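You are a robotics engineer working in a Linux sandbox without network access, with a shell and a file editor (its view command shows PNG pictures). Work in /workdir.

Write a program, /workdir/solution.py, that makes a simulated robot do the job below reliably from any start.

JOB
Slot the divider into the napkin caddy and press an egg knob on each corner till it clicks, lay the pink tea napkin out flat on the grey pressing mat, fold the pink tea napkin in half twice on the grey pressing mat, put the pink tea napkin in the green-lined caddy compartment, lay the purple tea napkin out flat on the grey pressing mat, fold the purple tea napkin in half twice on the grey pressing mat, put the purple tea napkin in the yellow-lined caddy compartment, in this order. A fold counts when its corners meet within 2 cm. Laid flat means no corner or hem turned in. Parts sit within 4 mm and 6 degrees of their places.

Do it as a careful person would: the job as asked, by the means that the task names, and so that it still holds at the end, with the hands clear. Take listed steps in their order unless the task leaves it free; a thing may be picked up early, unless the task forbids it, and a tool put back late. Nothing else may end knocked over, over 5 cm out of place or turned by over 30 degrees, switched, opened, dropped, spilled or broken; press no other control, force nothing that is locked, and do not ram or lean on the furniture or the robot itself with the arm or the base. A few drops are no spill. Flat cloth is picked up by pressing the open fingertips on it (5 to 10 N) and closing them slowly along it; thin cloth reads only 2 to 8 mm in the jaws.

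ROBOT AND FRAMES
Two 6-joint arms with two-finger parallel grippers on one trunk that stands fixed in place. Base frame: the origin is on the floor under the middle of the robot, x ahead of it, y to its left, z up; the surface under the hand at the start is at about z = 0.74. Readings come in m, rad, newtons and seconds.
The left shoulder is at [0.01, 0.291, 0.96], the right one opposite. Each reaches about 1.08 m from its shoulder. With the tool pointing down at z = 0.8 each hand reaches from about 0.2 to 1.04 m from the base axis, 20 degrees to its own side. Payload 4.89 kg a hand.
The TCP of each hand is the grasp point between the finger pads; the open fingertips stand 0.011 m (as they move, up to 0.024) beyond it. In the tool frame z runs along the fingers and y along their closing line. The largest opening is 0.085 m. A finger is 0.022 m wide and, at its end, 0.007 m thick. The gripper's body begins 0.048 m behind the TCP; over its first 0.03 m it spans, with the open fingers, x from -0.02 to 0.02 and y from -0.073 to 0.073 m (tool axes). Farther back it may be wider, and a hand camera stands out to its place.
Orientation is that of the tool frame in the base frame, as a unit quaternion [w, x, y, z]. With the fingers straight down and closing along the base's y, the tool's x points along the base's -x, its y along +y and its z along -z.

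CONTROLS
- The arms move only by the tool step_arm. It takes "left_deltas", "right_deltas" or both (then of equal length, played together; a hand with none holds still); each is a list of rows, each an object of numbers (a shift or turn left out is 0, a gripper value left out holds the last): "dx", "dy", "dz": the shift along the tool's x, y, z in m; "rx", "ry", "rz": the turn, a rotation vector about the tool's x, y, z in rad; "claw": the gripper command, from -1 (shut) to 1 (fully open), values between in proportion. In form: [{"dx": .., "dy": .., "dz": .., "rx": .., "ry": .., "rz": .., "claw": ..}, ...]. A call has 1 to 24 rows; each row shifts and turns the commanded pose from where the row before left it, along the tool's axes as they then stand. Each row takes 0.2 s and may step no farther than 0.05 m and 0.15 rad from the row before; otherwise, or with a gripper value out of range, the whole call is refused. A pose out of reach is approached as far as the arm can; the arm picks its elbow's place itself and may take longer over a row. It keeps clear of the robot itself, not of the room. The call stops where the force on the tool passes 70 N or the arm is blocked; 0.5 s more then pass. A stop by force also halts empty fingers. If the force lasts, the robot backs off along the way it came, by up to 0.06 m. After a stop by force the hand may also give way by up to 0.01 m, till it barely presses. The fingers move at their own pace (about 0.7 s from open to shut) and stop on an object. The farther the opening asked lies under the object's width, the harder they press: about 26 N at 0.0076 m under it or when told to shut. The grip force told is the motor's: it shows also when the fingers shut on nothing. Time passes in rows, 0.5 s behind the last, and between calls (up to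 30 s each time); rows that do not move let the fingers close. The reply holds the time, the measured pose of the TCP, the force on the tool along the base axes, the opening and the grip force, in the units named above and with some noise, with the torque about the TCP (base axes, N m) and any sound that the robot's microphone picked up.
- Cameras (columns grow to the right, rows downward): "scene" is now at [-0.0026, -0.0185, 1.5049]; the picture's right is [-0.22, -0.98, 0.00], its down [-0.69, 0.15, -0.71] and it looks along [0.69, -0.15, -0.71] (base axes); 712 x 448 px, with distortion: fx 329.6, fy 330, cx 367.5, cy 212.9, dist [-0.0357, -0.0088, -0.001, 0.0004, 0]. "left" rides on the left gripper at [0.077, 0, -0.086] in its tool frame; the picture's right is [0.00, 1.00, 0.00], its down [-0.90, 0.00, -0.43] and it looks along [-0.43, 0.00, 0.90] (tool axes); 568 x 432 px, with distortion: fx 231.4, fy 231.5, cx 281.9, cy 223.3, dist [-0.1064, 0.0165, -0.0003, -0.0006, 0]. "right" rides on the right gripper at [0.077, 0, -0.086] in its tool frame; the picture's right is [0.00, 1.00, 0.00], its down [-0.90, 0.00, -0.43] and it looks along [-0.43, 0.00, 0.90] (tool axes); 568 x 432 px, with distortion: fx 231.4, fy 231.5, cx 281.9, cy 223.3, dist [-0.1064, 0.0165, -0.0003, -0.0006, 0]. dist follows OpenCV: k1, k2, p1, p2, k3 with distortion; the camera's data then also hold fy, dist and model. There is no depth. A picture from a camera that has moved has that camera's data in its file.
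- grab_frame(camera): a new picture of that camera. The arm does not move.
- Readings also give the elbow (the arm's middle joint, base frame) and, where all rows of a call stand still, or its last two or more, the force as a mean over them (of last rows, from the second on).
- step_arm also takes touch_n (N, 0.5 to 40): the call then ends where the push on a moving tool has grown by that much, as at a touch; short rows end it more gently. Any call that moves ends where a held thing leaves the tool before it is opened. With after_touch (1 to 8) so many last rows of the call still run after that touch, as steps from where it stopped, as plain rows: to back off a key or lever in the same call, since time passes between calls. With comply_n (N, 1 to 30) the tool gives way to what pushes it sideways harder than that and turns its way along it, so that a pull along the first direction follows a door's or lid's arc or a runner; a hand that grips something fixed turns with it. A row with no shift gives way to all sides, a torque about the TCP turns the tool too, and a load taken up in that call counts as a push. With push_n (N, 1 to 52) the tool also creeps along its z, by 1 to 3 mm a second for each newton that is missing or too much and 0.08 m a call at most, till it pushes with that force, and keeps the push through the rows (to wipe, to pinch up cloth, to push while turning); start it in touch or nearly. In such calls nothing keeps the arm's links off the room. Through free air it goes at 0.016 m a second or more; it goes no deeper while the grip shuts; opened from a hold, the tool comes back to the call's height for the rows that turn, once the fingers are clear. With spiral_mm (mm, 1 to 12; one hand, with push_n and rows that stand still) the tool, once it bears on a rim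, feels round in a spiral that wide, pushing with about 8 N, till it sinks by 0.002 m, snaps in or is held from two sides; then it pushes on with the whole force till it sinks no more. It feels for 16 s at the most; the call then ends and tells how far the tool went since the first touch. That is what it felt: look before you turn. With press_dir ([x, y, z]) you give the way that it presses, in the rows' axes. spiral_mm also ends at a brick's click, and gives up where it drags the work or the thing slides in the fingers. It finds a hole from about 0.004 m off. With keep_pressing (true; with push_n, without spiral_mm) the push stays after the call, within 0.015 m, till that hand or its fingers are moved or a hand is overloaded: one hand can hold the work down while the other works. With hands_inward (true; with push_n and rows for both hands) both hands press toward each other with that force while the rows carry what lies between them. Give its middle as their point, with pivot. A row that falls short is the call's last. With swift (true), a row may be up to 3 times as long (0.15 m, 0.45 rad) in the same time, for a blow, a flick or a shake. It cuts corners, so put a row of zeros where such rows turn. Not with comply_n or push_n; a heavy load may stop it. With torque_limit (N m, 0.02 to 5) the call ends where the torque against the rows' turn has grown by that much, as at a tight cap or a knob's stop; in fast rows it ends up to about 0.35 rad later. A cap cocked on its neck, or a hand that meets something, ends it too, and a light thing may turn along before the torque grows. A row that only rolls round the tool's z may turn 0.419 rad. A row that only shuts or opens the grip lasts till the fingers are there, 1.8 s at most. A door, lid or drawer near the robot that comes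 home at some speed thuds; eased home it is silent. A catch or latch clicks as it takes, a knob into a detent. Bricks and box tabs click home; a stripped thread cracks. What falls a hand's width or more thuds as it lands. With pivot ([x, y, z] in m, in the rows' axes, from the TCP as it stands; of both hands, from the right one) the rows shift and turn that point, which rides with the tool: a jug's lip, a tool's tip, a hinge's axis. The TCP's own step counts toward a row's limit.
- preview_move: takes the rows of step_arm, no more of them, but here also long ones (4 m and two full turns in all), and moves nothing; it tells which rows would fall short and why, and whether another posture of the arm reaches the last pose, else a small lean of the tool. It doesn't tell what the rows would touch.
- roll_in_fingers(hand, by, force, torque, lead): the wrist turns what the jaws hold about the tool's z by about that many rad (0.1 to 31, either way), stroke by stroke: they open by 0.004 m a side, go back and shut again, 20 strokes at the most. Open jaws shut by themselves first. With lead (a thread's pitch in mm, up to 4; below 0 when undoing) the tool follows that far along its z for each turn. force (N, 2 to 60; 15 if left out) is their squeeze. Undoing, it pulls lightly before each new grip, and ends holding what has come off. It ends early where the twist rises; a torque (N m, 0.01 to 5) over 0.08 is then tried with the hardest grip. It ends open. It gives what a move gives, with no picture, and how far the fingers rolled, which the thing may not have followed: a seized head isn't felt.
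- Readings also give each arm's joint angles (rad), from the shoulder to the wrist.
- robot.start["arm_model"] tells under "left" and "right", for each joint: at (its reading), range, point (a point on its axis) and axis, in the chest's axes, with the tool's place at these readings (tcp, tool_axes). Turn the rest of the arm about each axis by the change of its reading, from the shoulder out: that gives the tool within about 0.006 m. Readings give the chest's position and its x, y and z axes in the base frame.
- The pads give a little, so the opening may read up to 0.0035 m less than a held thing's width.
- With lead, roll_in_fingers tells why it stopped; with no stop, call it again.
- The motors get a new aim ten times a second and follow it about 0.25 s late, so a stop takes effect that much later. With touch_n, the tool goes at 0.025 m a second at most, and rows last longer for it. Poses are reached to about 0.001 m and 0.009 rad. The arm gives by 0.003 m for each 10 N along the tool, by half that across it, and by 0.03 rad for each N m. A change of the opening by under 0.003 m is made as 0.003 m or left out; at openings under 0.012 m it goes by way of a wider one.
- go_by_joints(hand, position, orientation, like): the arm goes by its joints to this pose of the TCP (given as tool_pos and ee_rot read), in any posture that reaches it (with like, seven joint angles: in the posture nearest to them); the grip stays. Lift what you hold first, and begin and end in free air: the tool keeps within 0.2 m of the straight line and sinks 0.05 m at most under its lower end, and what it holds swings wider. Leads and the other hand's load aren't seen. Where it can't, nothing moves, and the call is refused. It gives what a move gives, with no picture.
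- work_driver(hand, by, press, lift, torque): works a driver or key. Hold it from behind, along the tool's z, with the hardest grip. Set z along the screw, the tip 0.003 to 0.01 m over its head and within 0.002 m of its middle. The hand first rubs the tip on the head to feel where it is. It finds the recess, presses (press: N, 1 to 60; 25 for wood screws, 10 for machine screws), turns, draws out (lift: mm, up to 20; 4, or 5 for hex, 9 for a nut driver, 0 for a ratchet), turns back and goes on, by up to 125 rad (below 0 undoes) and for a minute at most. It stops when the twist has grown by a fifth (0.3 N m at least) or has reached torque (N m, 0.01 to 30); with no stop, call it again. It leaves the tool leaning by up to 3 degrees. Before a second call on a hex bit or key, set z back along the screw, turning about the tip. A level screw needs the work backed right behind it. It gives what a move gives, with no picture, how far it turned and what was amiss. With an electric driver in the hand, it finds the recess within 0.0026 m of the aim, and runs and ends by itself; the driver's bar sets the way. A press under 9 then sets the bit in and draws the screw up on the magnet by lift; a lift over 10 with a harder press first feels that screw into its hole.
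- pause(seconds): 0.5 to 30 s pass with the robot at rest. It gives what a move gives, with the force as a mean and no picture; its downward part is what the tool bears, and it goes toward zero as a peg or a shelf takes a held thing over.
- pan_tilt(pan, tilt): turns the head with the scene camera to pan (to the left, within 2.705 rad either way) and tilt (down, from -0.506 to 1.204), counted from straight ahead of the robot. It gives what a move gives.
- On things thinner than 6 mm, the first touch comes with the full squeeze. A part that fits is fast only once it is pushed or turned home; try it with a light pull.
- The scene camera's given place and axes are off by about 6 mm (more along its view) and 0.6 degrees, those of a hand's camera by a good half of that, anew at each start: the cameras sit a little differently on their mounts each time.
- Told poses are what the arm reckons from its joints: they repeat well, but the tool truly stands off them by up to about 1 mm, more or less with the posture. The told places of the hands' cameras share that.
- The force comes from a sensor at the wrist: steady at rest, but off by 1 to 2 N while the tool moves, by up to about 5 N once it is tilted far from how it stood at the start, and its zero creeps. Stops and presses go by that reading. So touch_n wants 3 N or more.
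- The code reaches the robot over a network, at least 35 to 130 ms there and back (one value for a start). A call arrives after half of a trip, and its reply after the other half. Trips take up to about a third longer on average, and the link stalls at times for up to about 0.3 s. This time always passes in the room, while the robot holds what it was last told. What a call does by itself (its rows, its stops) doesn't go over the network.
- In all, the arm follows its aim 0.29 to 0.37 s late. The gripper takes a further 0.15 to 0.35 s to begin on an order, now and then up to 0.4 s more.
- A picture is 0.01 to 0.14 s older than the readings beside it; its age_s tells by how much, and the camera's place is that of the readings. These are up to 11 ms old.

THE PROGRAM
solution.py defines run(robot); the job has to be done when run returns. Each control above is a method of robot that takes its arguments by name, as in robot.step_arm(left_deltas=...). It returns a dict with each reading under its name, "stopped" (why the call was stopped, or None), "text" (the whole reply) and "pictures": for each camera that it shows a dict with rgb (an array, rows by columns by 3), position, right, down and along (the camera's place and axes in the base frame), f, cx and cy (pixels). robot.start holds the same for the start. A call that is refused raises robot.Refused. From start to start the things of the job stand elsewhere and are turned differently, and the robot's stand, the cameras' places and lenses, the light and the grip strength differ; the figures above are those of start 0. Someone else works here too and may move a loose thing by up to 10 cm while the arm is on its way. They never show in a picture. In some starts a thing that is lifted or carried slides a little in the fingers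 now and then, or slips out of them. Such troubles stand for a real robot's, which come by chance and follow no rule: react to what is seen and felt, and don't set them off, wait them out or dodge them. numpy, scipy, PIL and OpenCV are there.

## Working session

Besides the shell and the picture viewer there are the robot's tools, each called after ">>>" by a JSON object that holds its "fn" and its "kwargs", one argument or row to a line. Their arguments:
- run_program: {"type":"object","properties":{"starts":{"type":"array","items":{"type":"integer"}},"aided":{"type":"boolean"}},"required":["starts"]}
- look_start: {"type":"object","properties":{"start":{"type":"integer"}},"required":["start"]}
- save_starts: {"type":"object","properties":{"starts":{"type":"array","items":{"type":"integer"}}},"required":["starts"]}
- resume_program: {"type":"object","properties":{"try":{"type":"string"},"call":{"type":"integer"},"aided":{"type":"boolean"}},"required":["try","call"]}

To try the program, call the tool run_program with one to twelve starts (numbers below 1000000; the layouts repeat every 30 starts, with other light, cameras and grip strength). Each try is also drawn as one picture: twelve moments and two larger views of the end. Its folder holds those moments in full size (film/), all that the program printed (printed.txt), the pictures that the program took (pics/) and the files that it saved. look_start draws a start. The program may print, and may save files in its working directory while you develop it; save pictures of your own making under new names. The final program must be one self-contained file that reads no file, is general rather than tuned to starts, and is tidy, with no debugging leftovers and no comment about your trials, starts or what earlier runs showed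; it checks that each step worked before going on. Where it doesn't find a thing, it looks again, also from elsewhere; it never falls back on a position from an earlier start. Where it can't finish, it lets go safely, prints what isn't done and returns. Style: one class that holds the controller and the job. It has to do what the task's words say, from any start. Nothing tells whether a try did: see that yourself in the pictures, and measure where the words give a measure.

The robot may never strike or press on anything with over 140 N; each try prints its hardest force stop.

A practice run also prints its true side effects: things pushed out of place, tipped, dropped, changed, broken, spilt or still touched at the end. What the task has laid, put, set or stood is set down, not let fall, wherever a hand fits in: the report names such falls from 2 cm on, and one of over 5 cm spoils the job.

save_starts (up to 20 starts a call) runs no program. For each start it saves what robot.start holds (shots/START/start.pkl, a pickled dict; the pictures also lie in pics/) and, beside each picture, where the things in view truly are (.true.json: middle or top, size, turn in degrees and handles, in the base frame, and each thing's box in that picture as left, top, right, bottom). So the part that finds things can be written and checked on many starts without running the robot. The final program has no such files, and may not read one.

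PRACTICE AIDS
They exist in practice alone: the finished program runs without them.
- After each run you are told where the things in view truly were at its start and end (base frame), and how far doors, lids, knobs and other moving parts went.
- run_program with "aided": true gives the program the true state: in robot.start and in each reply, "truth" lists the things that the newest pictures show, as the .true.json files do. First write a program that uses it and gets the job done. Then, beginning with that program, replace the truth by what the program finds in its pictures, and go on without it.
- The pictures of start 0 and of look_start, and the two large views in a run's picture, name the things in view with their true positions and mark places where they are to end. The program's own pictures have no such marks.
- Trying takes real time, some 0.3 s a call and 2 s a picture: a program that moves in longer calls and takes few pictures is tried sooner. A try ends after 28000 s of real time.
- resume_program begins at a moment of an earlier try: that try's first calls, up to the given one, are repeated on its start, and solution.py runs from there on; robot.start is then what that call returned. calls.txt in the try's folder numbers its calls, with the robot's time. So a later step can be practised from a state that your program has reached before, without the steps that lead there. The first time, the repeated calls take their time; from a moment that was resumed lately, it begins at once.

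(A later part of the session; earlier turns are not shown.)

```bash
cd /workdir && cat src/30_survey.py src/40_assembly.py
```

```text
    # -------------------------------------------------------------- survey

    def mat_edges(self):
        return self.rectangle(np.zeros(2), (MAT_HALF, MAT_HALF), TABLE_Z, MAT_Z, (1, 0, -1))

    def caddy_edges(self):
        edges = self.rectangle(np.zeros(2), CADDY_HALF, TABLE_Z, RIM_Z, (1, 0, -1))
        for sign in (1, -1):
            lining = self.rectangle(np.array([sign * COMPARTMENT, 0]), (0.09, 0.09), RIM_Z, LINING_Z, (0, -1, 1))
            for start, end, normal, outer, inner, weights in lining:
                on_floor = normal[0] == -sign
                edges.append((start, end, normal, inner if on_floor else outer, inner, weights))
        return edges

    def table_view(self, picture, z=MAT_Z, cell=0.003):
        return self.overhead(picture, (0.75, -0.1), 0.95, z, cell)

    def spot_mat(self, picture):
        """The mat's rough frame: a grey square with wood around it."""
        view = self.table_view(picture, cell=0.004)
        wood = self.coloured(view, "wood")
        grey = cv2.morphologyEx(self.coloured(view, "grey").astype(np.uint8), cv2.MORPH_CLOSE, np.ones((3, 3), np.uint8))
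        for patch in self.blobs(view, grey, 0.05, 0.035):
            centre, half, yaw = self.box(view["xy"][patch])
            frame = np.array([*centre, self.wrap(yaw, np.pi / 2)])
            square = self.placed(frame, MAT_HALF * SQUARE)
            around = self.inside(view, square, 0.04) & ~self.inside(view, square, 0.01)
            if np.abs(half - MAT_HALF).max() < 0.035 and wood[around].mean() > 0.3:
                return frame
        return None

    def spot_table(self, picture):
        """The corners of the wooden top on which the mat lies."""
        view = self.overhead(picture, self.mat, 0.7, TABLE_Z, 0.002)
        mat = self.inside(view, self.placed(self.mat, MAT_HALF * SQUARE), 0.01)
        top = max(self.blobs(view, self.coloured(view, "wood") | mat, 0.1, 0.02), key=lambda patch: patch[mat].sum())
        xs, ys = (np.ma.masked_where(~top, view["xy"][..., axis]) for axis in (0, 1))
        xs = xs[mat.any(axis=1)]
        near, far, right, left = (np.percentile(ends.compressed(), share) for ends, share in (
            (xs.min(axis=1), 40), (xs.max(axis=1), 30), (ys.min(axis=0), 20), (ys.max(axis=0), 80)))
        return np.array([[far, left], [far, right], [near, right], [near, left]])

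    def on_mat(self, point, margin=0.0):
        return np.abs(self.placed(self.mat * [0, 0, -1], point[:2] - self.mat[:2])).max() < MAT_HALF + margin

    def balance(self, picture):
        """Take the camera's colour cast from the mat."""
        view = self.overhead(picture, self.mat, MAT_HALF - 0.02, MAT_Z, 0.005)
        if view["seen"].mean() > 0.3:
            self.grey[picture["name"]] += np.median(view["chroma"][view["seen"]], axis=0)

    def calibrate(self, pictures):
        """Place the mat and correct the cameras' mounts by its edges."""
        self.mat, _ = self.fit(pictures, self.mat, self.mat_edges(), (0.03,))
        self.mat, marks = self.fit(pictures, self.mat, self.mat_edges(), (0.018, 0.008), tuple(self.mount))
        for picture in {picture["name"]: picture for picture in pictures}.values():
            self.balance(picture)
        return marks > 40 * len(pictures)

    def survey(self):
        self.park()
        pan, tilt = self.reading["head pan, tilt"]
        for turn in (0.0, 0.3, -0.3):
            if turn:
                self.reading = self.robot.pan_tilt(pan=pan + turn, tilt=tilt)
            pictures = [self.shoot("scene")]
            self.mat = self.spot_mat(pictures[0])
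            if self.mat is None:
                continue
            self.table = self.spot_table(pictures[0])
            for hand in HANDS:
                for swing, height in ((1.5, 0.38), (0.0, 0.30), (-1.5, 0.38)):
                    yaw = self.outward(hand, self.mat) - SIDE[hand] * swing
                    pictures.append(self.look(hand, self.mat, height, yaw))
                self.park([hand])
            if self.calibrate(pictures):
                self.table = self.spot_table(pictures[0])
                return
        raise self.Stuck("the pressing mat was not found")

    def spot_caddy(self, picture):
        """The caddy's rough frame, with x toward the green lining."""
        view = self.table_view(picture, LINING_Z + 0.01, 0.004)
        on_table = self.inside(view, self.table)
        linings = [self.blobs(view, self.coloured(view, colour) & on_table, 0.006, 0.015)
                   for colour in ("green", "yellow")]
        if not all(linings):
            return None
        green, yellow = (view["xy"][found[0]].mean(axis=0) for found in linings)
        return np.array([*(green + yellow) / 2, self.bearing(green - yellow)])

    def views_of_table(self):
        """Pictures that cover the table between them, taken one by one as they are asked for."""
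        self.park()
        yield self.shoot("scene")
        for hand, aside in (("right", 0.0), ("right", -0.36), ("left", 0.34)):
            self.park([other for other in HANDS if other != hand])
            for ahead in (0.0, 0.22):
                target = self.mat[:2] + [ahead, aside]
                yield self.look(hand, target, 0.38, self.outward(hand, target))

    def locate_caddy(self):
        """Measure the caddy's frame from above, wherever it is now; returns the picture."""
        def guesses():
            if self.caddy is not None:
                yield self.caddy
            yield from map(self.spot_caddy, self.views_of_table())

        for guess in guesses():
            for _ in range(0 if guess is None else 2):
                self.park(["left"])
                picture = self.look("right", guess, 0.30, self.wrap(guess[2], np.pi) + np.pi / 2)
                rough = self.spot_caddy(picture)
                if rough is None:
                    break
                frame, marks = self.fit([picture], rough, self.caddy_edges(), (0.025, 0.01, 0.005))
                if marks > 130 and np.linalg.norm(frame[:2] - guess[:2]) < 0.04:
                    self.caddy = frame
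                    return picture
                guess = rough
        raise self.Stuck("the caddy was not found")

    # ------------------------------------------------------------- divider

    def spot_divider(self, picture, near):
        """Rough frame and half width of the brown board nearest to a place in a picture, or None."""
        view = self.table_view(picture, DIVIDER_Z, 0.002)
        brown = self.coloured(view, "brown") & self.inside(view, self.table, -0.015)
        boxes = [self.box(view["xy"][patch]) for patch in self.blobs(view, brown, 0.001, 0.005)]
        boards = [(np.array([*centre, bearing]), half[1]) for centre, half, bearing in boxes
                  if 0.6 < half[0] / DIVIDER_HALF < 1.3 and half[1] < 0.04]
        return min(boards, key=lambda board: np.linalg.norm(board[0][:2] - near[:2]), default=None)

    def locate_divider(self):
        """The standing divider's frame, from above."""
        edges = self.rectangle(np.zeros(2), (DIVIDER_HALF, DIVIDER_THICK / 2), DIVIDER_Z, DIVIDER_Z, (-1, 1, 0))
        for picture in self.views_of_table():
            found = self.spot_divider(picture, self.mat)
            for _ in range(0 if found is None else 3):
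                guess = found[0]
                self.park(["left"])
                picture = self.look("right", guess, 0.24, self.wrap(guess[2] + np.pi / 2, np.pi))
                found = self.spot_divider(picture, guess)
                if found is None:
                    break
                if np.linalg.norm(found[0][:2] - guess[:2]) < 0.015:
                    if found[1] > 0.018:
                        raise self.Stuck("the divider lies on its side")
                    slid = [np.append(self.placed(found[0], [shift, 0]), found[0][2]) for shift in (0, 0.015, -0.015)]
                    frame, marks = max((self.fit([picture], start, edges, (0.012, 0.008)) for start in slid),
                                       key=lambda fitted: fitted[1])
                    return frame if marks > 70 else found[0]
        raise self.Stuck("the divider was not found")

    def feel_top(self, frame):
        """The height of the divider's arch, by a touch with the shut fingertips."""
        over = self.posed(frame, DIVIDER_TOP + 0.04 + TIP, self.wrap(frame[2] + np.pi / 2, np.pi))
        self.travel({"right": over}, jaws=0.0, clearance=0.86)
        self.move({"right": [self.shifted("right", -0.07)]}, touch_n=4.0)
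        top = self.height("right") - TIP
        self.move({"right": [over]})
        return top

    def divider_in_slots(self, picture):
        view = self.overhead(picture, self.caddy, 0.11, DIVIDER_Z + SLOT_RISE, 0.001)
        strip = self.placed(self.caddy, [[0.01, 0.09], [-0.01, 0.09], [-0.01, -0.09], [0.01, -0.09]])
        return self.coloured(view, "brown")[self.inside(view, strip)].mean() > 0.15

    def slot_divider(self):
        seat, home = DIVIDER_TOP + SLOT_RISE, False
        for _ in range(6):
            if self.divider_in_slots(self.locate_caddy()):
                divider = self.caddy + [0, 0, np.pi / 2]
                top = seat if home else self.feel_top(divider)
                if abs(top - seat) < 0.003:
                    return
            else:
                divider = self.locate_divider()
                top = DIVIDER_TOP if self.on_mat(divider) else self.feel_top(divider)
            log('divider', divider, top, 'caddy', self.caddy)
            home = top > DIVIDER_Z and self.carry_divider(divider, top)
        raise self.Stuck("the divider does not sit in its slots")

    def carry_divider(self, divider, top):
        """Take the divider by its arch and push it into the slots; True if it went all the way down."""
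        seat = DIVIDER_TOP + SLOT_RISE
        yaw = self.wrap(divider[2] - np.pi / 2, np.pi) + np.pi / 2
        grasp = self.posed(divider, top, yaw)
        self.travel({"right": self.raised(grasp, 0.04)}, jaws=0.032, clearance=0.86)
        self.arrive("right", grasp)
        self.set_jaws(["right"], 0.0)
        over = self.posed(self.caddy, seat + 0.028, yaw + self.wrap(self.caddy[2] + np.pi / 2 - yaw, np.pi))
        home = False
        for aside in (0.0, 0.002, -0.002):
            over[:2] = self.caddy[:2] + aside * self.heading(self.caddy[2])
            held = abs(self.opening("right") - DIVIDER_THICK) < 0.004
            if home or not held or not self.travel({"right": over}, clearance=seat + 0.038):
                break
            self.arrive("right", over)
            self.move({"right": [self.shifted("right", -0.034)]}, touch_n=5.0)
            self.press_down("right", 8.0, rest=4)
            if self.height("right") > seat + 0.015:
                self.press_down("right", 12.0, spiral_mm=4)
            if self.height("right") > seat + 0.003:
                twists = np.outer([1, 2, 1, 0, -1, -2, -1, 0], [0, 0, 0, 0.02, 0, 0])
                self.move({"right": self.pose["right"] + twists}, push_n=12.0)
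            self.press_down("right", 15.0)
            home = self.height("right") < seat + 0.002
            self.resync("right")
        self.let_go("right", 0.032)
        return home

    def let_go(self, hand, width, lift=0.05):
        """Ease off any push, open and rise."""
        self.resync(hand)
        self.set_jaws([hand], width)
        self.move({hand: [self.within_reach(hand, self.shifted(hand, lift))]}, rest=1)

    # ---------------------------------------------------------------- eggs

    def pegs(self):
        return self.placed(self.caddy, [[a * PEG[0], b * PEG[1]] for a in (1, -1) for b in (1, -1)])

    def spot_eggs(self, picture, z=EGG_Z):
        """Rough places of all egg knobs in a picture."""
        view = self.table_view(picture, z, 0.002)
        blueness = (view["rgb"] @ [-1, 0, 1]).astype(np.float32)
        standout = cv2.morphologyEx(blueness, cv2.MORPH_TOPHAT, np.ones((21, 21), np.uint8))
        blue = self.coloured(view, "blue") & (standout > 25) & self.inside(view, self.table, -0.005)
        return [view["xy"][patch].mean(axis=0) for patch in self.blobs(view, blue, 1.5e-4, 0.006)
                if patch.sum() * view["cell"] ** 2 < 2e-3 and np.median(view["chroma"][patch][:, 0]) < -0.04]

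    def egg_outline(self, picture, near, z):
        outline = self.round_outline(picture, np.asarray(near[:2]), z, (0.006, 0.024), (-1, 0, 1))
        return outline if outline and 0.010 < outline[1][1] < 0.0145 else None

    def near_peg(self, picture, egg):
        """Whether an egg seen at that place on the table's level would be on a peg at a peg's level."""
        raised = self.on_plane(picture, self.project(picture, np.append(egg, EGG_Z)), EGG_Z + EGG_RISE)
        return np.linalg.norm(self.pegs() - raised, axis=1).min() < 0.008

    def locate_egg(self):
        """A loose egg's outline from straight above: the one farthest from the robot."""
        def pictures():
            yield self.look("right", self.mat, 0.32, self.outward("right", self.mat))
            yield from self.views_of_table()

        for picture in pictures():
            eggs = [egg for egg in self.spot_eggs(picture) if not self.near_peg(picture, egg)]
            for egg in sorted(eggs, key=lambda egg: egg[0]):
                for _ in range(2):
                    self.park(["left"])
                    close = self.look("right", egg, 0.17, self.outward("right", egg))
                    seen = [other for other in self.spot_eggs(close) if not self.near_peg(close, other)]
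                    nearest = min(seen, key=lambda other: np.linalg.norm(other - egg), default=None)
                    outline = None if nearest is None else self.egg_outline(close, nearest, EGG_Z)
                    if outline is None:
                        break
                    if np.linalg.norm(outline[0] - egg) < 0.015:
                        return outline
                    egg = outline[0]
        raise self.Stuck("no loose egg knob was found")

    def egg_pose(self, centre, z, yaw, lean):
        """The hand's pose with an egg's middle at that place."""
        return self.posed(centre - EGG_HOLD * np.tan(lean) * self.heading(yaw), z + EGG_HOLD, yaw, lean)

    def peg_attitude(self, *places):
        """Yaw (from outward) and the least lean with which the hand can work at all these places."""
        for swing, lean in [(0.0, lean) for lean in (0.0, 0.1, -0.1, 0.2, -0.2, 0.3, -0.3, 0.4)] + \
                           [(2.88, -lean) for lean in np.arange(0.4, 0.95, 0.05)]:
            if all(self.reachable("right", self.egg_pose(place, z, self.outward("right", place) + swing, lean))
                   for place in places for z in (EGG_Z, EGG_Z + EGG_RISE + 0.015)):
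                return swing, lean
        raise self.Stuck("a corner of the caddy is out of reach")

    def held_egg(self, picture):
        """How many rows the held egg's middle is off its place in a picture of the right hand."""
        position, rotation = picture["tool"]
        column, row = np.round(self.project(picture, position + rotation.apply([0, 0, EGG_HOLD]))).astype(int)
        warmth = self.chroma(picture, cv2.GaussianBlur(picture["rgb"], (0, 0), 1.2))[..., 1]
        slope = np.gradient(warmth[row - 48:row + 42, column - 5:column + 6].mean(axis=1))
        return (slope[:45].argmin() + 45 + slope[45:].argmax()) / 2 - 49

    def sight_peg(self, index, swing):
        """Measure a peg's place from above; with the picture."""
        for _ in range(3):
            peg = self.pegs()[index]
            picture = self.look("right", peg, 0.18, self.outward("right", peg) + swing)
            outline = self.round_outline(picture, peg, PEG_Z, (0.001, 0.007), (1, -0.5, -0.8))
            if outline and np.linalg.norm(outline[0] - peg) < 0.004 and 0.002 < outline[1][1] < 0.0045:
                return outline[0], picture
            self.locate_caddy()
        return self.pegs()[index], picture

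    def holds_egg(self):
        return 0.018 < self.opening("right") < 0.034

    def fit_egg(self, index):
        """Fetch an egg and press it on a peg; True if it clicked."""
        centre, half, bearing = self.locate_egg()
        swing, lean = self.peg_attitude(centre, self.pegs()[index])
        grasp = self.egg_pose(centre, EGG_Z, self.outward("right", centre) + swing, lean)
        self.travel({"right": self.raised(grasp, 0.04)}, jaws=0.046, clearance=0.84)
        self.arrive("right", grasp)
        grip = self.measured("right")[1].inv().apply(np.append(centre, EGG_Z) - self.measured("right")[0]) * [1, 0, 1]
        self.set_jaws(["right"], 0.0)
        if not self.holds_egg():
            self.let_go("right", 0.046)
            return False
        peg, picture = self.sight_peg(index, swing)
        log('egg', centre, half, 'grip', grip, 'carried', self.held_egg(picture), 'peg', peg, peg - self.pegs()[index], swing, lean)
        if self.holds_egg() and abs(self.held_egg(picture)) > 5.0:
            self.travel({"right": self.raised(grasp, 0.02)}, clearance=0.84)
            self.move({"right": [self.shifted("right", -0.022)]}, touch_n=3.0)
            self.let_go("right", 0.046)
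            return False
        pose = self.posed(peg, EGG_Z + EGG_RISE + 0.012, self.outward("right", peg) + swing, lean)
        pose[:3] -= self.rotation(*pose[3:]).apply(grip)
        if not (self.holds_egg() and self.travel({"right": pose}, clearance=0.84)):
            return False
        self.arrive("right", pose)
        self.heard.clear()
        self.move({"right": [self.shifted("right", -0.016)]}, touch_n=4.0)
        self.press_down("right", 7.0)
        on_top = self.height("right") > pose[2] - 0.008
        self.press_down("right", 28.0, **({"spiral_mm": 4} if on_top else {}))
        self.let_go("right", 0.046, 0.04)
        for _ in range(2):
            if "snap" not in self.heard and self.egg_on_peg(peg):
                self.thumb(peg, pose[3], lean)
        return "snap" in self.heard

    def press_down(self, hand, force, rest=2, **options):
        down = self.aim[hand][1].inv().apply([0, 0, -1.0])
        self.move({hand: [self.pose[hand]]}, rest=rest, push_n=force, press_dir=down.tolist(), **options)

    def egg_on_peg(self, peg):
        outline = self.egg_outline(self.shoot("right"), peg, EGG_Z + EGG_RISE)
        return outline is not None and np.linalg.norm(outline[0] - peg) < 0.006

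    def thumb(self, peg, yaw, lean):
        """Press a seated egg home from above with the shut fingertips."""
        touch = np.array([-0.009 * np.sign(lean) * (abs(lean) > 0.05), 0, TIP])
        top = np.append(peg, EGG_Z + EGG_RISE + 0.016 + 0.014) - self.rotation(yaw, lean).apply(touch)
        self.set_jaws(["right"], 0.0)
        self.arrive("right", [*top, yaw, lean, 0.0])
        self.move({"right": [self.shifted("right", -0.02)]}, touch_n=4.0)
        self.press_down("right", 32.0, rest=6)
        self.move({"right": [self.within_reach("right", self.shifted("right", 0.05))]}, rest=1)
        self.set_jaws(["right"], 0.046)

    def fit_eggs(self):
        for index in range(4):
            for _ in range(5):
                if self.fit_egg(index):
                    break
                self.locate_caddy()
            else:
                raise self.Stuck("an egg knob did not click on")
```

```bash
cd /workdir && cat src/50_cloth.py src/60_flatten.py src/70_fold.py src/99_run.py
```

```text
    # ------------------------------------------------------- seeing napkins

    @staticmethod
    def dyed(view, colour, glare=True):
        """Where a map shows a napkin's colour, which pales where the picture is overexposed."""
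        (tint, warmth), light = np.moveaxis(view["chroma"], -1, 0), view["rgb"].max(axis=-1)
        cloth = (tint > np.where(glare & (light > 240), -0.08, 0.19)) & (light > 45) & view["seen"]
        return cloth & ((tint - warmth > 0.33) == (colour == "purple"))

    def napkin_patch(self, view, colour):
        """The part of a map that a napkin covers, or None."""
        sure = self.dyed(view, colour, glare=False) & self.inside(view, self.table, -0.025)
        patches = self.blobs(view, self.dyed(view, colour) & self.inside(view, self.table, -0.005), 0.002, 0.003)
        return max(patches, key=lambda patch: sure[patch].sum(), default=None)

    def napkin_outline(self, picture, colour):
        """A napkin's outline in a picture, anticlockwise, and whether all of it is in view; or None."""
        view = self.table_view(picture, cell=0.004)
        sure = self.dyed(view, colour, glare=False) & self.inside(view, self.table, -0.01)
        patches = self.blobs(view, sure, 0.003, 0.012)
        if not patches:
            return None
        view = self.overhead(picture, view["xy"][patches[0]].mean(axis=0), 0.33, MAT_Z, 0.001)
        patch = self.napkin_patch(view, colour)
        if patch is None:
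            return None
        patch = patch.astype(np.uint8)
        contour = cv2.findContours(patch, cv2.RETR_EXTERNAL, cv2.CHAIN_APPROX_NONE)[0][0][::-1, 0]
        whole = view["seen"][cv2.dilate(patch, np.ones((7, 7), np.uint8)) > 0].all()
        return view["xy"][contour[:, 1], contour[:, 0]], whole

    def see_napkin(self, colour, near):
        """A napkin's whole outline from above."""
        def guesses():
            yield near
            for picture in self.views_of_table():
                found = self.napkin_outline(picture, colour)
                yield found and self.box(found[0])[0]

        for guess in guesses():
            for height in () if guess is None else (0.42, 0.5, 0.58):
                hand = "left" if guess[1] > -0.05 else "right"
                self.park([other for other in HANDS if other != hand])
                found = self.napkin_outline(self.look(hand, guess, height, self.outward(hand, guess)), colour)
                if found is None:
                    break
                if found[1]:
                    return found[0]
                guess = self.box(found[0])[0]
        raise self.Stuck(f"the {colour} napkin was not found")

    def vertices(self, outline):
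        """Indices of the outline's points at which its convex hull bends."""
        kept = list(np.sort(cv2.convexHull(outline.astype(np.float32), returnPoints=False)[:, 0]))
        while len(kept) > 3:
            points = outline[kept]
            before, chords = np.roll(points, 1, axis=0), np.roll(points, -1, axis=0) - np.roll(points, 1, axis=0)
            bulges = [abs((point - start) @ self.across(self.unit(chord)))
                      for point, start, chord in zip(points, before, chords)]
            if min(bulges) > 0.007:
                break
            del kept[int(np.argmin(bulges))]
        return kept

    def inner_angle(self, outline, index):
        """The outline's angle at a point, between its courses a little way off on either side."""
        near, far = (np.take(outline, index + np.array([steps, -steps]), axis=0, mode="wrap") for steps in (10, 45))
        ahead, back = far - near
        return (self.bearing(back) - self.bearing(ahead)) % (2 * np.pi)

    def brim(self, outline, point, normal):
        """The point, moved along a normal to the outline's outermost place across a finger's width."""
        offsets = outline - point
        near = offsets[(np.abs(offsets @ self.across(normal)) < 0.011) & (np.abs(offsets @ normal) < 0.025)]
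        return point + normal * (np.percentile(near @ normal, 80) if len(near) else 0.0)

    # ----------------------------------------------------- handling napkins

    def tipped(self, place, z, yaw, lean=0.0, roll=0.0):
        """The pose with the shut fingertips at a place."""
        pose = self.posed(place, z, yaw, lean, roll)
        pose[:3] -= self.rotation(yaw, lean, roll).apply([0, 0, TIP])
        return pose

    def reaching(self, hand, place, z, yaw, lean=0.0, roll=0.0):
        """The same, tipped outward as far as reach needs."""
        way = self.heading(self.outward(hand, place) - yaw)
        for tilt in np.arange(0.0, 0.9, 0.04):
            pose = self.tipped(place, z, yaw, *([lean, roll] + tilt * way))
            if self.reachable(hand, pose):
                return pose
        return self.within_reach(hand, self.tipped(place, z, yaw, lean, roll))

    def fingertips(self, pose):
        return pose[:3] + self.rotation(*pose[3:]).apply([0, 0, TIP])

    def floor(self, place):
        return MAT_Z if self.on_mat(place) else TABLE_Z

    def near_edge(self):
        return self.table[:, 0].min()

    def holding(self, hands):
        return all(self.opening(hand) > 0.0005 for hand in hands)

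    def bite_poses(self, grips, bite, width, rise=0.0):
        """The poses in which the jaws, open by width, straddle a hem: the inner finger stays on one spot
        of the cloth, and the hand rolls so that the outer finger bears on the table."""
        poses = {}
        for hand, (point, normal, yaw, lean) in grips.items():
            roll = -bite.step / (max(width, 0.009) + FINGER_THICK) * np.sign(self.across(self.heading(yaw)) @ normal)
            place = point - (bite.width - bite.gap - width / 2) * normal
            z = self.floor(point) + FINGER_HALF * abs(np.sin(lean)) + rise
            poses[hand] = self.tipped(place, z, yaw, lean, roll)
        return poses

    def can_bite(self, grips, bite):
        stages = [self.bite_poses(grips, bite, width, rise) for width, rise in ((bite.width, 0.04), (0.0, -0.01))]
        return all(self.apart(poses) and all(map(self.reachable, poses, poses.values())) for poses in stages)

    def reach_poses(self, poses, jaws=None, **options):
        return self.move({hand: [pose] for hand, pose in poses.items()}, jaws, **options)

    def rise(self, hands, height):
        """Lift the hands out of a push."""
        self.reach_poses({hand: self.shifted(hand, height) for hand in hands}, step=0.012, rest=1)
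        for hand in hands:
            self.resync(hand)

    def slide_jaws(self, grips, bite, widths, force, rest):
        """Work the jaws through openings with the inner finger still and both fingertips pressing."""
        stages = [self.bite_poses(grips, bite, width) for width in widths]
        paths = {}
        for hand in grips:
            path = np.array([self.pose[hand]] + [poses[hand] for poses in stages])
            path[:, 2] = self.pose[hand][2]
            paths[hand] = np.stack([(path[:-1] + path[1:]) / 2, path[1:]], axis=1).reshape(-1, 6)
        self.move(paths, np.repeat(widths, 2), rest=rest, push_n=force)

    def plough(self, grips, bite):
        """Press the open fingertips down across a hem and shut them along it; True if every hand got cloth."""
        if not self.travel(self.bite_poses(grips, bite, bite.width, bite.hover), bite.width, 0.84):
            return False
        self.reach_poses(self.bite_poses(grips, bite, bite.width, 0.001), step=0.015)
        self.slide_jaws(grips, bite, [bite.width], bite.force, 1)
        log('PRESS', {hand: (self.reading[hand + "_moment"], self.reading[hand + "_ft_force"], (self.measured(hand)[1].inv() * self.aim[hand][1]).as_rotvec()) for hand in grips})
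        widths = np.linspace(bite.width, 0.0125, int((bite.width - 0.0125) / 0.004) + 1)[1:]
        self.slide_jaws(grips, bite, [*widths, 0.0], bite.force, 4)
        if any(self.reading[hand + "_gripper_force"] < 2 or self.opening(hand) > 0.005 for hand in grips):
            self.slide_jaws(grips, bite, [0.0], bite.force, 1)
        self.rise(grips, 0.012 + 0.0004 * bite.force)
        log('BITE', tuple(bite), {hand: (self.opening(hand), self.reading[hand + "_gripper_force"]) for hand in grips})
        return self.holding(grips)

    def hold(self, grips, bite):
        """The middle between the shut fingertips, and each hand's offset from it and attitude."""
        poses = self.bite_poses(grips, bite._replace(step=0.0), 0.0)
        middle = np.mean([self.fingertips(pose)[:2] for pose in poses.values()], axis=0)
        return middle, {hand: (self.fingertips(pose)[:2] - middle, pose[3:]) for hand, pose in poses.items()}

    def held_poses(self, hold, x, y, rise, turn, *tilt):
        """The hands' poses with the hold's middle at a place over the mat, turned, and tipped toward x and y."""
        poses = {}
        for hand, (offset, (yaw, *slant)) in hold.items():
            slant = slant + self.placed(np.array([0, 0, -yaw - turn]), tilt or (0.0, 0.0))
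            poses[hand] = self.reaching(hand, self.placed(np.array([x, y, turn]), offset), MAT_Z + rise, yaw + turn, *slant)
        return poses

    def can_carry(self, hold, track):
        stages = np.array([[poses[hand] for hand in hold] for poses in (self.held_poses(hold, *point) for point in track)])
        stages = np.concatenate(np.linspace(stages[:-1], stages[1:], 4))
        return all(self.apart(dict(zip(hold, poses))) for poses in stages)

    def carry(self, hold, track, step=0.045, rest=0):
        """Take a hold through waypoints; True if every hand still has cloth."""
        stages = [self.held_poses(hold, *point) for point in track]
        for _ in range(2):
            if self.move({hand: [poses[hand] for poses in stages] for hand in hold}, step=step, rest=rest):
                break
            gaps = [sum(np.linalg.norm(poses[hand][:3] - self.pose[hand][:3]) for hand in hold) for poses in stages]
            stages = stages[int(np.argmin(gaps)):] if self.holding(hold) else stages[:0]
            if not stages:
                break
        return self.holding(hold)

    def hang_track(self, middle, length, y, turn):
        """Waypoints that lift the cloth till it hangs free and let it down in front of the table."""
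        front = self.near_edge() - (0.05 if length < NAPKIN else 0.07)
        halfway = 0.6 * middle + 0.4 * np.array([front, y])
        return [(*middle, 0.04, 0.0), (*halfway, length + 0.03, turn / 2), (front, y, length + 0.02, turn),
                (front, y, DRAG_RISE, turn)]

    def release(self, hands, width=0.015):
        """Open a little and draw the fingers off the cloth along their length."""
        self.set_jaws(hands, width)
        back = {hand: self.pose[hand] - np.append(self.aim[hand][1].apply([0, 0, 0.04]), [0, 0, 0]) for hand in hands}
        self.reach_poses({hand: self.within_reach(hand, pose) for hand, pose in back.items()}, step=0.02)

    # ----------------------------------------------------------- flattening

    @staticmethod
    def spread(outline):
        """The outline's area as a share of the whole napkin's."""
        return cv2.contourArea(outline.astype(np.float32)) / NAPKIN ** 2

    def quadrangle(self, outline):
        """The four points, anticlockwise, at which the outline's sides would meet."""
        centre, half, bearing = self.box(outline)
        boxed = self.placed(np.array([*centre, bearing]), half * SQUARE[::-1])
        corners = []
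        for index, corner in enumerate(boxed):
            lines = []
            for neighbour, other in (boxed[[index - 1, index - 3]], boxed[[index - 3, index - 1]]):
                along, inward = ((outline - corner) @ self.unit(point - corner) for point in (neighbour, other))
                side = outline[(along > 0.035) & (along < 0.11) & (inward < 0.05)]
                if len(side) < 20:
                    return boxed
                line = cv2.fitLine(side.astype(np.float32), cv2.DIST_L1, 0, 1e-4, 1e-3)[:, 0]
                lines.append(np.append(self.across(line[:2]), self.across(line[:2]) @ line[2:]))
            corners.append(np.linalg.lstsq(np.array(lines)[:, :2], np.array(lines)[:, 2], rcond=None)[0])
        return np.array(corners)

    def lies_flat(self, outline):
        """Whether the napkin lies on the mat at its full size, with all four corners out."""
        corners = self.quadrangle(outline)
        missing = np.linalg.norm(outline[:, None] - corners, axis=2).min(axis=0)
        sides = np.linalg.norm(corners - np.roll(corners, 1, axis=0), axis=1)
        log('FLAT', round(self.spread(outline), 3), 'missing', missing, 'sides', sides)
        return (self.spread(outline) > 0.95 and missing.max() < 0.009 and sides.min() > NAPKIN - 0.017
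                and all(map(self.on_mat, corners)))

    def hem_runs(self, outline):
        """Fairly straight stretches of the outline as (worth, start, end, whole). A whole hem is long and has
        square corners; else those at a square corner or at the tail, which hung lowest, are the best."""
        kept, runs = self.vertices(outline), []
        for skip in (1, 2, 3):
            for ends in zip(kept, np.roll(kept, -skip)):
                start, end = outline[list(ends)]
                length, normal = np.linalg.norm(end - start), -self.across(self.unit(end - start))
                if not 0.085 < length < 0.32:
                    continue
                offsets = (np.roll(outline, -ends[0], axis=0)[:(ends[1] - ends[0]) % len(outline)] - start) @ normal
                hollow, bulge = -np.percentile(offsets, 20), offsets.max()
                squares = sum(abs(self.inner_angle(outline, index) - np.pi / 2) < 0.4 for index in ends)
                at_tail = min(start[0], end[0]) < outline[:, 0].min() + 0.025
                crooked = 2 * max(hollow, 0) + bulge
                likely = squares == 2 or (squares and self.spread(outline) > 0.4)
                if likely and length > 0.24 and hollow < 0.014 and bulge < 0.01 + 0.011 * squares:
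                    runs.append((0.3 + length + 0.05 * squares - crooked - 0.04 * (normal[0] > 0.7), start, end, True))
                elif bulge < 0.012 and (normal[0] < -0.4 or at_tail):
                    worth = min(length, 0.17) + 0.05 * at_tail - 0.08 * normal[0] + 0.03 * squares - crooked
                    runs.append((worth, start, end, False))
        return runs

    def pair_grips(self, outline, left, right, normal, bite, track):
        """Grips for both hands near two points of a hem, with the cameras outboard where the wrists allow it,
        and leaning as room and reach need, there and on the track from their middle; None if there are none."""
        along = self.wrap(self.bearing(right - left) + np.pi / 2)
        holds = {}
        for hand, point in zip(HANDS, (left, right)):
            yaw = along - SIDE[hand] * np.pi / 2
            inboard = abs(yaw - self.outward(hand, point)) > 2.85
            holds[hand] = (self.brim(outline, point, normal), yaw + inboard * SIDE[hand] * np.pi, 1 - 2 * inboard)
        for leans in LEANS:
            grips = {hand: (point, normal, yaw, sign * lean)
                     for (hand, (point, yaw, sign)), lean in zip(holds.items(), leans)}
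            middle, hold = self.hold(grips, bite)
            if self.can_bite(grips, bite) and self.can_carry(hold, track(middle)):
                return grips
        return None

    def lay_track(self, middle, turn, whole, hands=HANDS):
        """Waypoints that draw the hanging cloth over the table's edge, which irons out what trails, onto the mat."""
        length, y = (NAPKIN - 0.02 if whole else 0.39), self.mat[1]
        if len(hands) == 1:
            y += np.clip(SIDE[hands[0]] * 0.1 - y, -0.06, 0.06)
        x = self.mat[0] + (0.115 if whole else 0.14 if len(hands) > 1 else 0.19)
        return self.hang_track(middle, length, y, turn) + [
            (x - 0.12, y, DRAG_RISE, turn), (x - 0.02, y, 0.03, turn), (x, y, 0.01, turn)]

    def hem_plans(self, outline, bite):
        """Two-handed grips on the outline, the most promising first, as (grips, bite, turn, whole)."""
        plans = []
        for worth, start, end, whole in self.hem_runs(outline):
            along = self.unit(end - start)
            normal, inset = -self.across(along), np.clip((np.linalg.norm(end - start) - 0.09) / 3, 0.013, LAY_INSET)
            first, second = start + inset * along, end - inset * along
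            for left, right, facing, cost in ((second, first, 0.0, 0.0), (first, second, np.pi, 0.04 * whole)):
                turn = self.wrap(facing - self.bearing(normal))
                if abs(turn) < 1.85:
                    plans.append((worth - cost - 0.01 * max(turn, 0), left, right, normal, turn, whole))
        for _, left, right, normal, turn, whole in sorted(plans, key=lambda plan: -plan[0]):
            grips = self.pair_grips(outline, left, right, normal, bite, partial(self.lay_track, turn=turn, whole=whole))
            if grips and all(self.on_table(grip[0]) for grip in grips.values()):
                yield grips, bite, turn, whole

    def on_table(self, point):
        return point[0] > self.near_edge() + 0.02

    def tip_plans(self, outline, laid):
        """One-handed grips beside the outline's tips: the tail first if it was laid, else the farthest out."""
        def worth(index):
            stands_out = np.linalg.norm(outline[index] - outline.mean(axis=0))
            return -outline[index, 0] if laid else stands_out - 0.03 * self.inner_angle(outline, index)

        for index in sorted(self.vertices(outline), key=worth, reverse=True):
            for way in (1, -1):
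                behind, point, ahead = np.take(outline, index + 35 * way + np.array([-15, 0, 15]), axis=0, mode="wrap")
                normal = -self.across(self.unit(ahead - behind))
                hand = "left" if point[1] > -0.05 else "right"
                plane = self.outward(hand, point)
                yaw = plane + self.wrap(self.bearing(normal) + np.pi / 2 - plane, np.pi)
                for lean in (0.0, 0.15, 0.3) if self.on_table(point) else ():
                    grips = {hand: (self.brim(outline, point, normal), normal, yaw, lean)}
                    if self.can_bite(grips, HEAP_BITE):
                        yield grips, HEAP_BITE, 0.0, False
                        break

    def lay(self, grips, bite, turn, whole):
        """Take the napkin and lay it on the mat afresh; False if the cloth was missed."""
        caught = self.plough(grips, bite)
        if caught:
            middle, hold = self.hold(grips, bite)
            track = self.lay_track(middle, turn, whole, list(grips))
            self.carry(hold, track[:4], rest=1)
            self.carry(hold, track[4:], 0.04, 1)
        self.release(list(grips))
        return caught

    def flatten(self, colour):
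        """Lay the napkin out again and again, each time by the best hem that shows; returns its flat outline."""
        near, laid, missed, spreads = None, False, [], []
        for _ in range(MOST_LAYS):
            outline = self.see_napkin(colour, near)
            near = outline.mean(axis=0)
            if self.lies_flat(outline):
                return outline
            self.park()
            stalled = len(spreads) > 2 and max(*spreads[-2:], self.spread(outline)) < min(spreads[-3] + 0.05, 0.8)
            by_hems = self.hem_plans(outline, pick_bite(self, outline, missed)) if laid and not stalled else ()
            for plan in chain(by_hems, self.tip_plans(outline, laid)):
                place = np.mean([grip[0] for grip in plan[0].values()], axis=0)
                if sum(np.linalg.norm(place - other) < 0.025 for other in missed) < 2:
                    break
            else:
                break
            draw(self, colour, outline, plan[0], *plan[2:])
            if self.lay(*plan):
                near, laid, missed = self.mat[:2], True, []
                spreads = [] if stalled else spreads + [self.spread(outline)]
            else:
                missed.append(place)
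        raise self.Stuck(f"the {colour} napkin does not lie flat")

    # -------------------------------------------------------------- folding

    def side(self, outline, toward):
        """The outward normal of the outline's side that faces a bearing, and that side's two
        corners, the left one first as seen from outside."""
        corners = self.quadrangle(outline)
        sides = np.stack([corners, np.roll(corners, -1, axis=0)], axis=1)
        normals = [-self.across(self.unit(end - start)) for start, end in sides]
        index = int(np.argmax(normals @ self.heading(toward)))
        return normals[index], sides[index]

    def trailing_corners(self, colour, near):
        """The left and right corner of the edge that lies nearest to the robot, from the hands' cameras."""
        corners = []
        for hand in HANDS:
            view = self.overhead(self.shoot(hand), near, 0.22, MAT_Z, 0.001)
            patch = self.napkin_patch(view, colour)
            if patch is None:
                return None
            points = view["xy"][patch]
            points = points[points[:, 0] < points[:, 0].min() + 0.06]
            corners.append(points[np.argmax(points @ [-1, SIDE[hand]])])
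        return np.array(corners)

    def fold(self, colour, outline, second):
        """Take one side with both hands, lay the other half down ahead of it and bring the held side
        back onto the trailing one, corners on corners. False if the cloth was missed or lost."""
        bite = DOUBLE_BITE if second else FOLD_BITE
        normal, corners = self.side(outline, np.pi / 2 if second else np.pi)
        along = self.unit(corners[1] - corners[0])
        insets = FOLD_INSETS[second]
        turn = self.wrap(np.pi / 2 - self.bearing(-along))
        inset = bite.width - bite.gap
        length = NAPKIN - inset
        radius = NAPKIN / 2 - inset - 0.003
        x, y = self.mat[:2] + ([-0.12, 0] if second else [-0.16, 0])

        def track(middle):
            return self.hang_track(middle, length, y, turn) + [
                (x + length - 0.035, y, DRAG_RISE, turn), (x + NAPKIN / 2 + 0.005, y, radius, turn)]

        self.park()
        grips = self.pair_grips(outline, corners[0] + insets[0] * along, corners[1] - insets[1] * along, normal, bite, track)
        draw(self, colour, outline, grips, 'fold', second)
        if grips is None:
            return False
        middle, hold = self.hold(grips, bite)
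        held = self.placed(np.array([0, 0, turn]), corners - middle)
        lower = None
        if self.plough(grips, bite) and self.carry(hold, track(middle)[:4], rest=1) and self.carry(hold, track(middle)[4:], 0.03, 2):
            lower = self.trailing_corners(colour, (x, y))
            log('lower', lower.tolist(), 'expected', x, y, 'held', held.tolist()); truth(self, 'mid')
        if lower is not None:
            swing = self.wrap(self.bearing(lower[0] - lower[1]) - np.pi / 2)
            weights = np.array([0.0, 1.0] if second else [0.5, 0.5])
            goal = weights @ (lower - self.placed(np.array([0, 0, swing]), held))
            back = self.heading(swing)
            arc = [(*(goal + radius * (1 - np.sin(angle)) * back), max(radius * np.cos(angle), 0.012), turn + swing,
                    *(FOLD_TILT[second] * angle / (np.pi / 2) * back)) for angle in np.linspace(0, np.pi / 2, 5)]
            self.carry(hold, arc, 0.025, 2)
            self.shoot('right'); truth(self, 'down')
        self.release(HANDS)
        return lower is not None

    # -------------------------------------------------------------- stowing

    def stow(self, colour, outline, sign):
        """Take the folded napkin by its spine and draw it over the caddy's wall into a compartment."""
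        bite = STOW_BITE
        normal, corners = self.side(outline, 0.0)
        centre = self.placed(self.caddy, [sign * COMPARTMENT, 0.0])
        inward = self.wrap(self.caddy[2], np.pi) - np.pi / 2
        turn = self.wrap(inward - self.bearing(normal))
        grips = {"right": (self.brim(outline, corners.mean(axis=0), normal), normal, self.bearing(normal) + np.pi / 2, 0.0)}
        draw(self, colour, outline, grips, 'stow')
        self.park(["left"])
        if not self.plough(grips, bite):
            self.release(["right"])
            return False
        middle, hold = self.hold(grips, bite)
        way = self.heading(inward)
        end = 0.082 - (bite.width - bite.gap)
        track = [(*middle, 0.05, 0.0), (*(middle - 0.03 * normal), 0.17, 0.0), (*(centre - 0.135 * way), 0.17, turn),
                 (*(centre - 0.125 * way), 0.13, turn), (*(centre - 0.06 * way), 0.085, turn), (*(centre + 0.03 * way), 0.05, turn),
                 (*(centre + (end + 0.008) * way), 0.03, turn), (*(centre + end * way), 0.018, turn, *(-STOW_TILT * way))]
        self.carry(hold, track[:3], 0.03, 1); self.shoot('scene'); truth(self, 'hang')
        self.carry(hold, track[3:], 0.025, 1)
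        self.release(["right"])
        return True

def run(robot):
    Job(robot).run()
```

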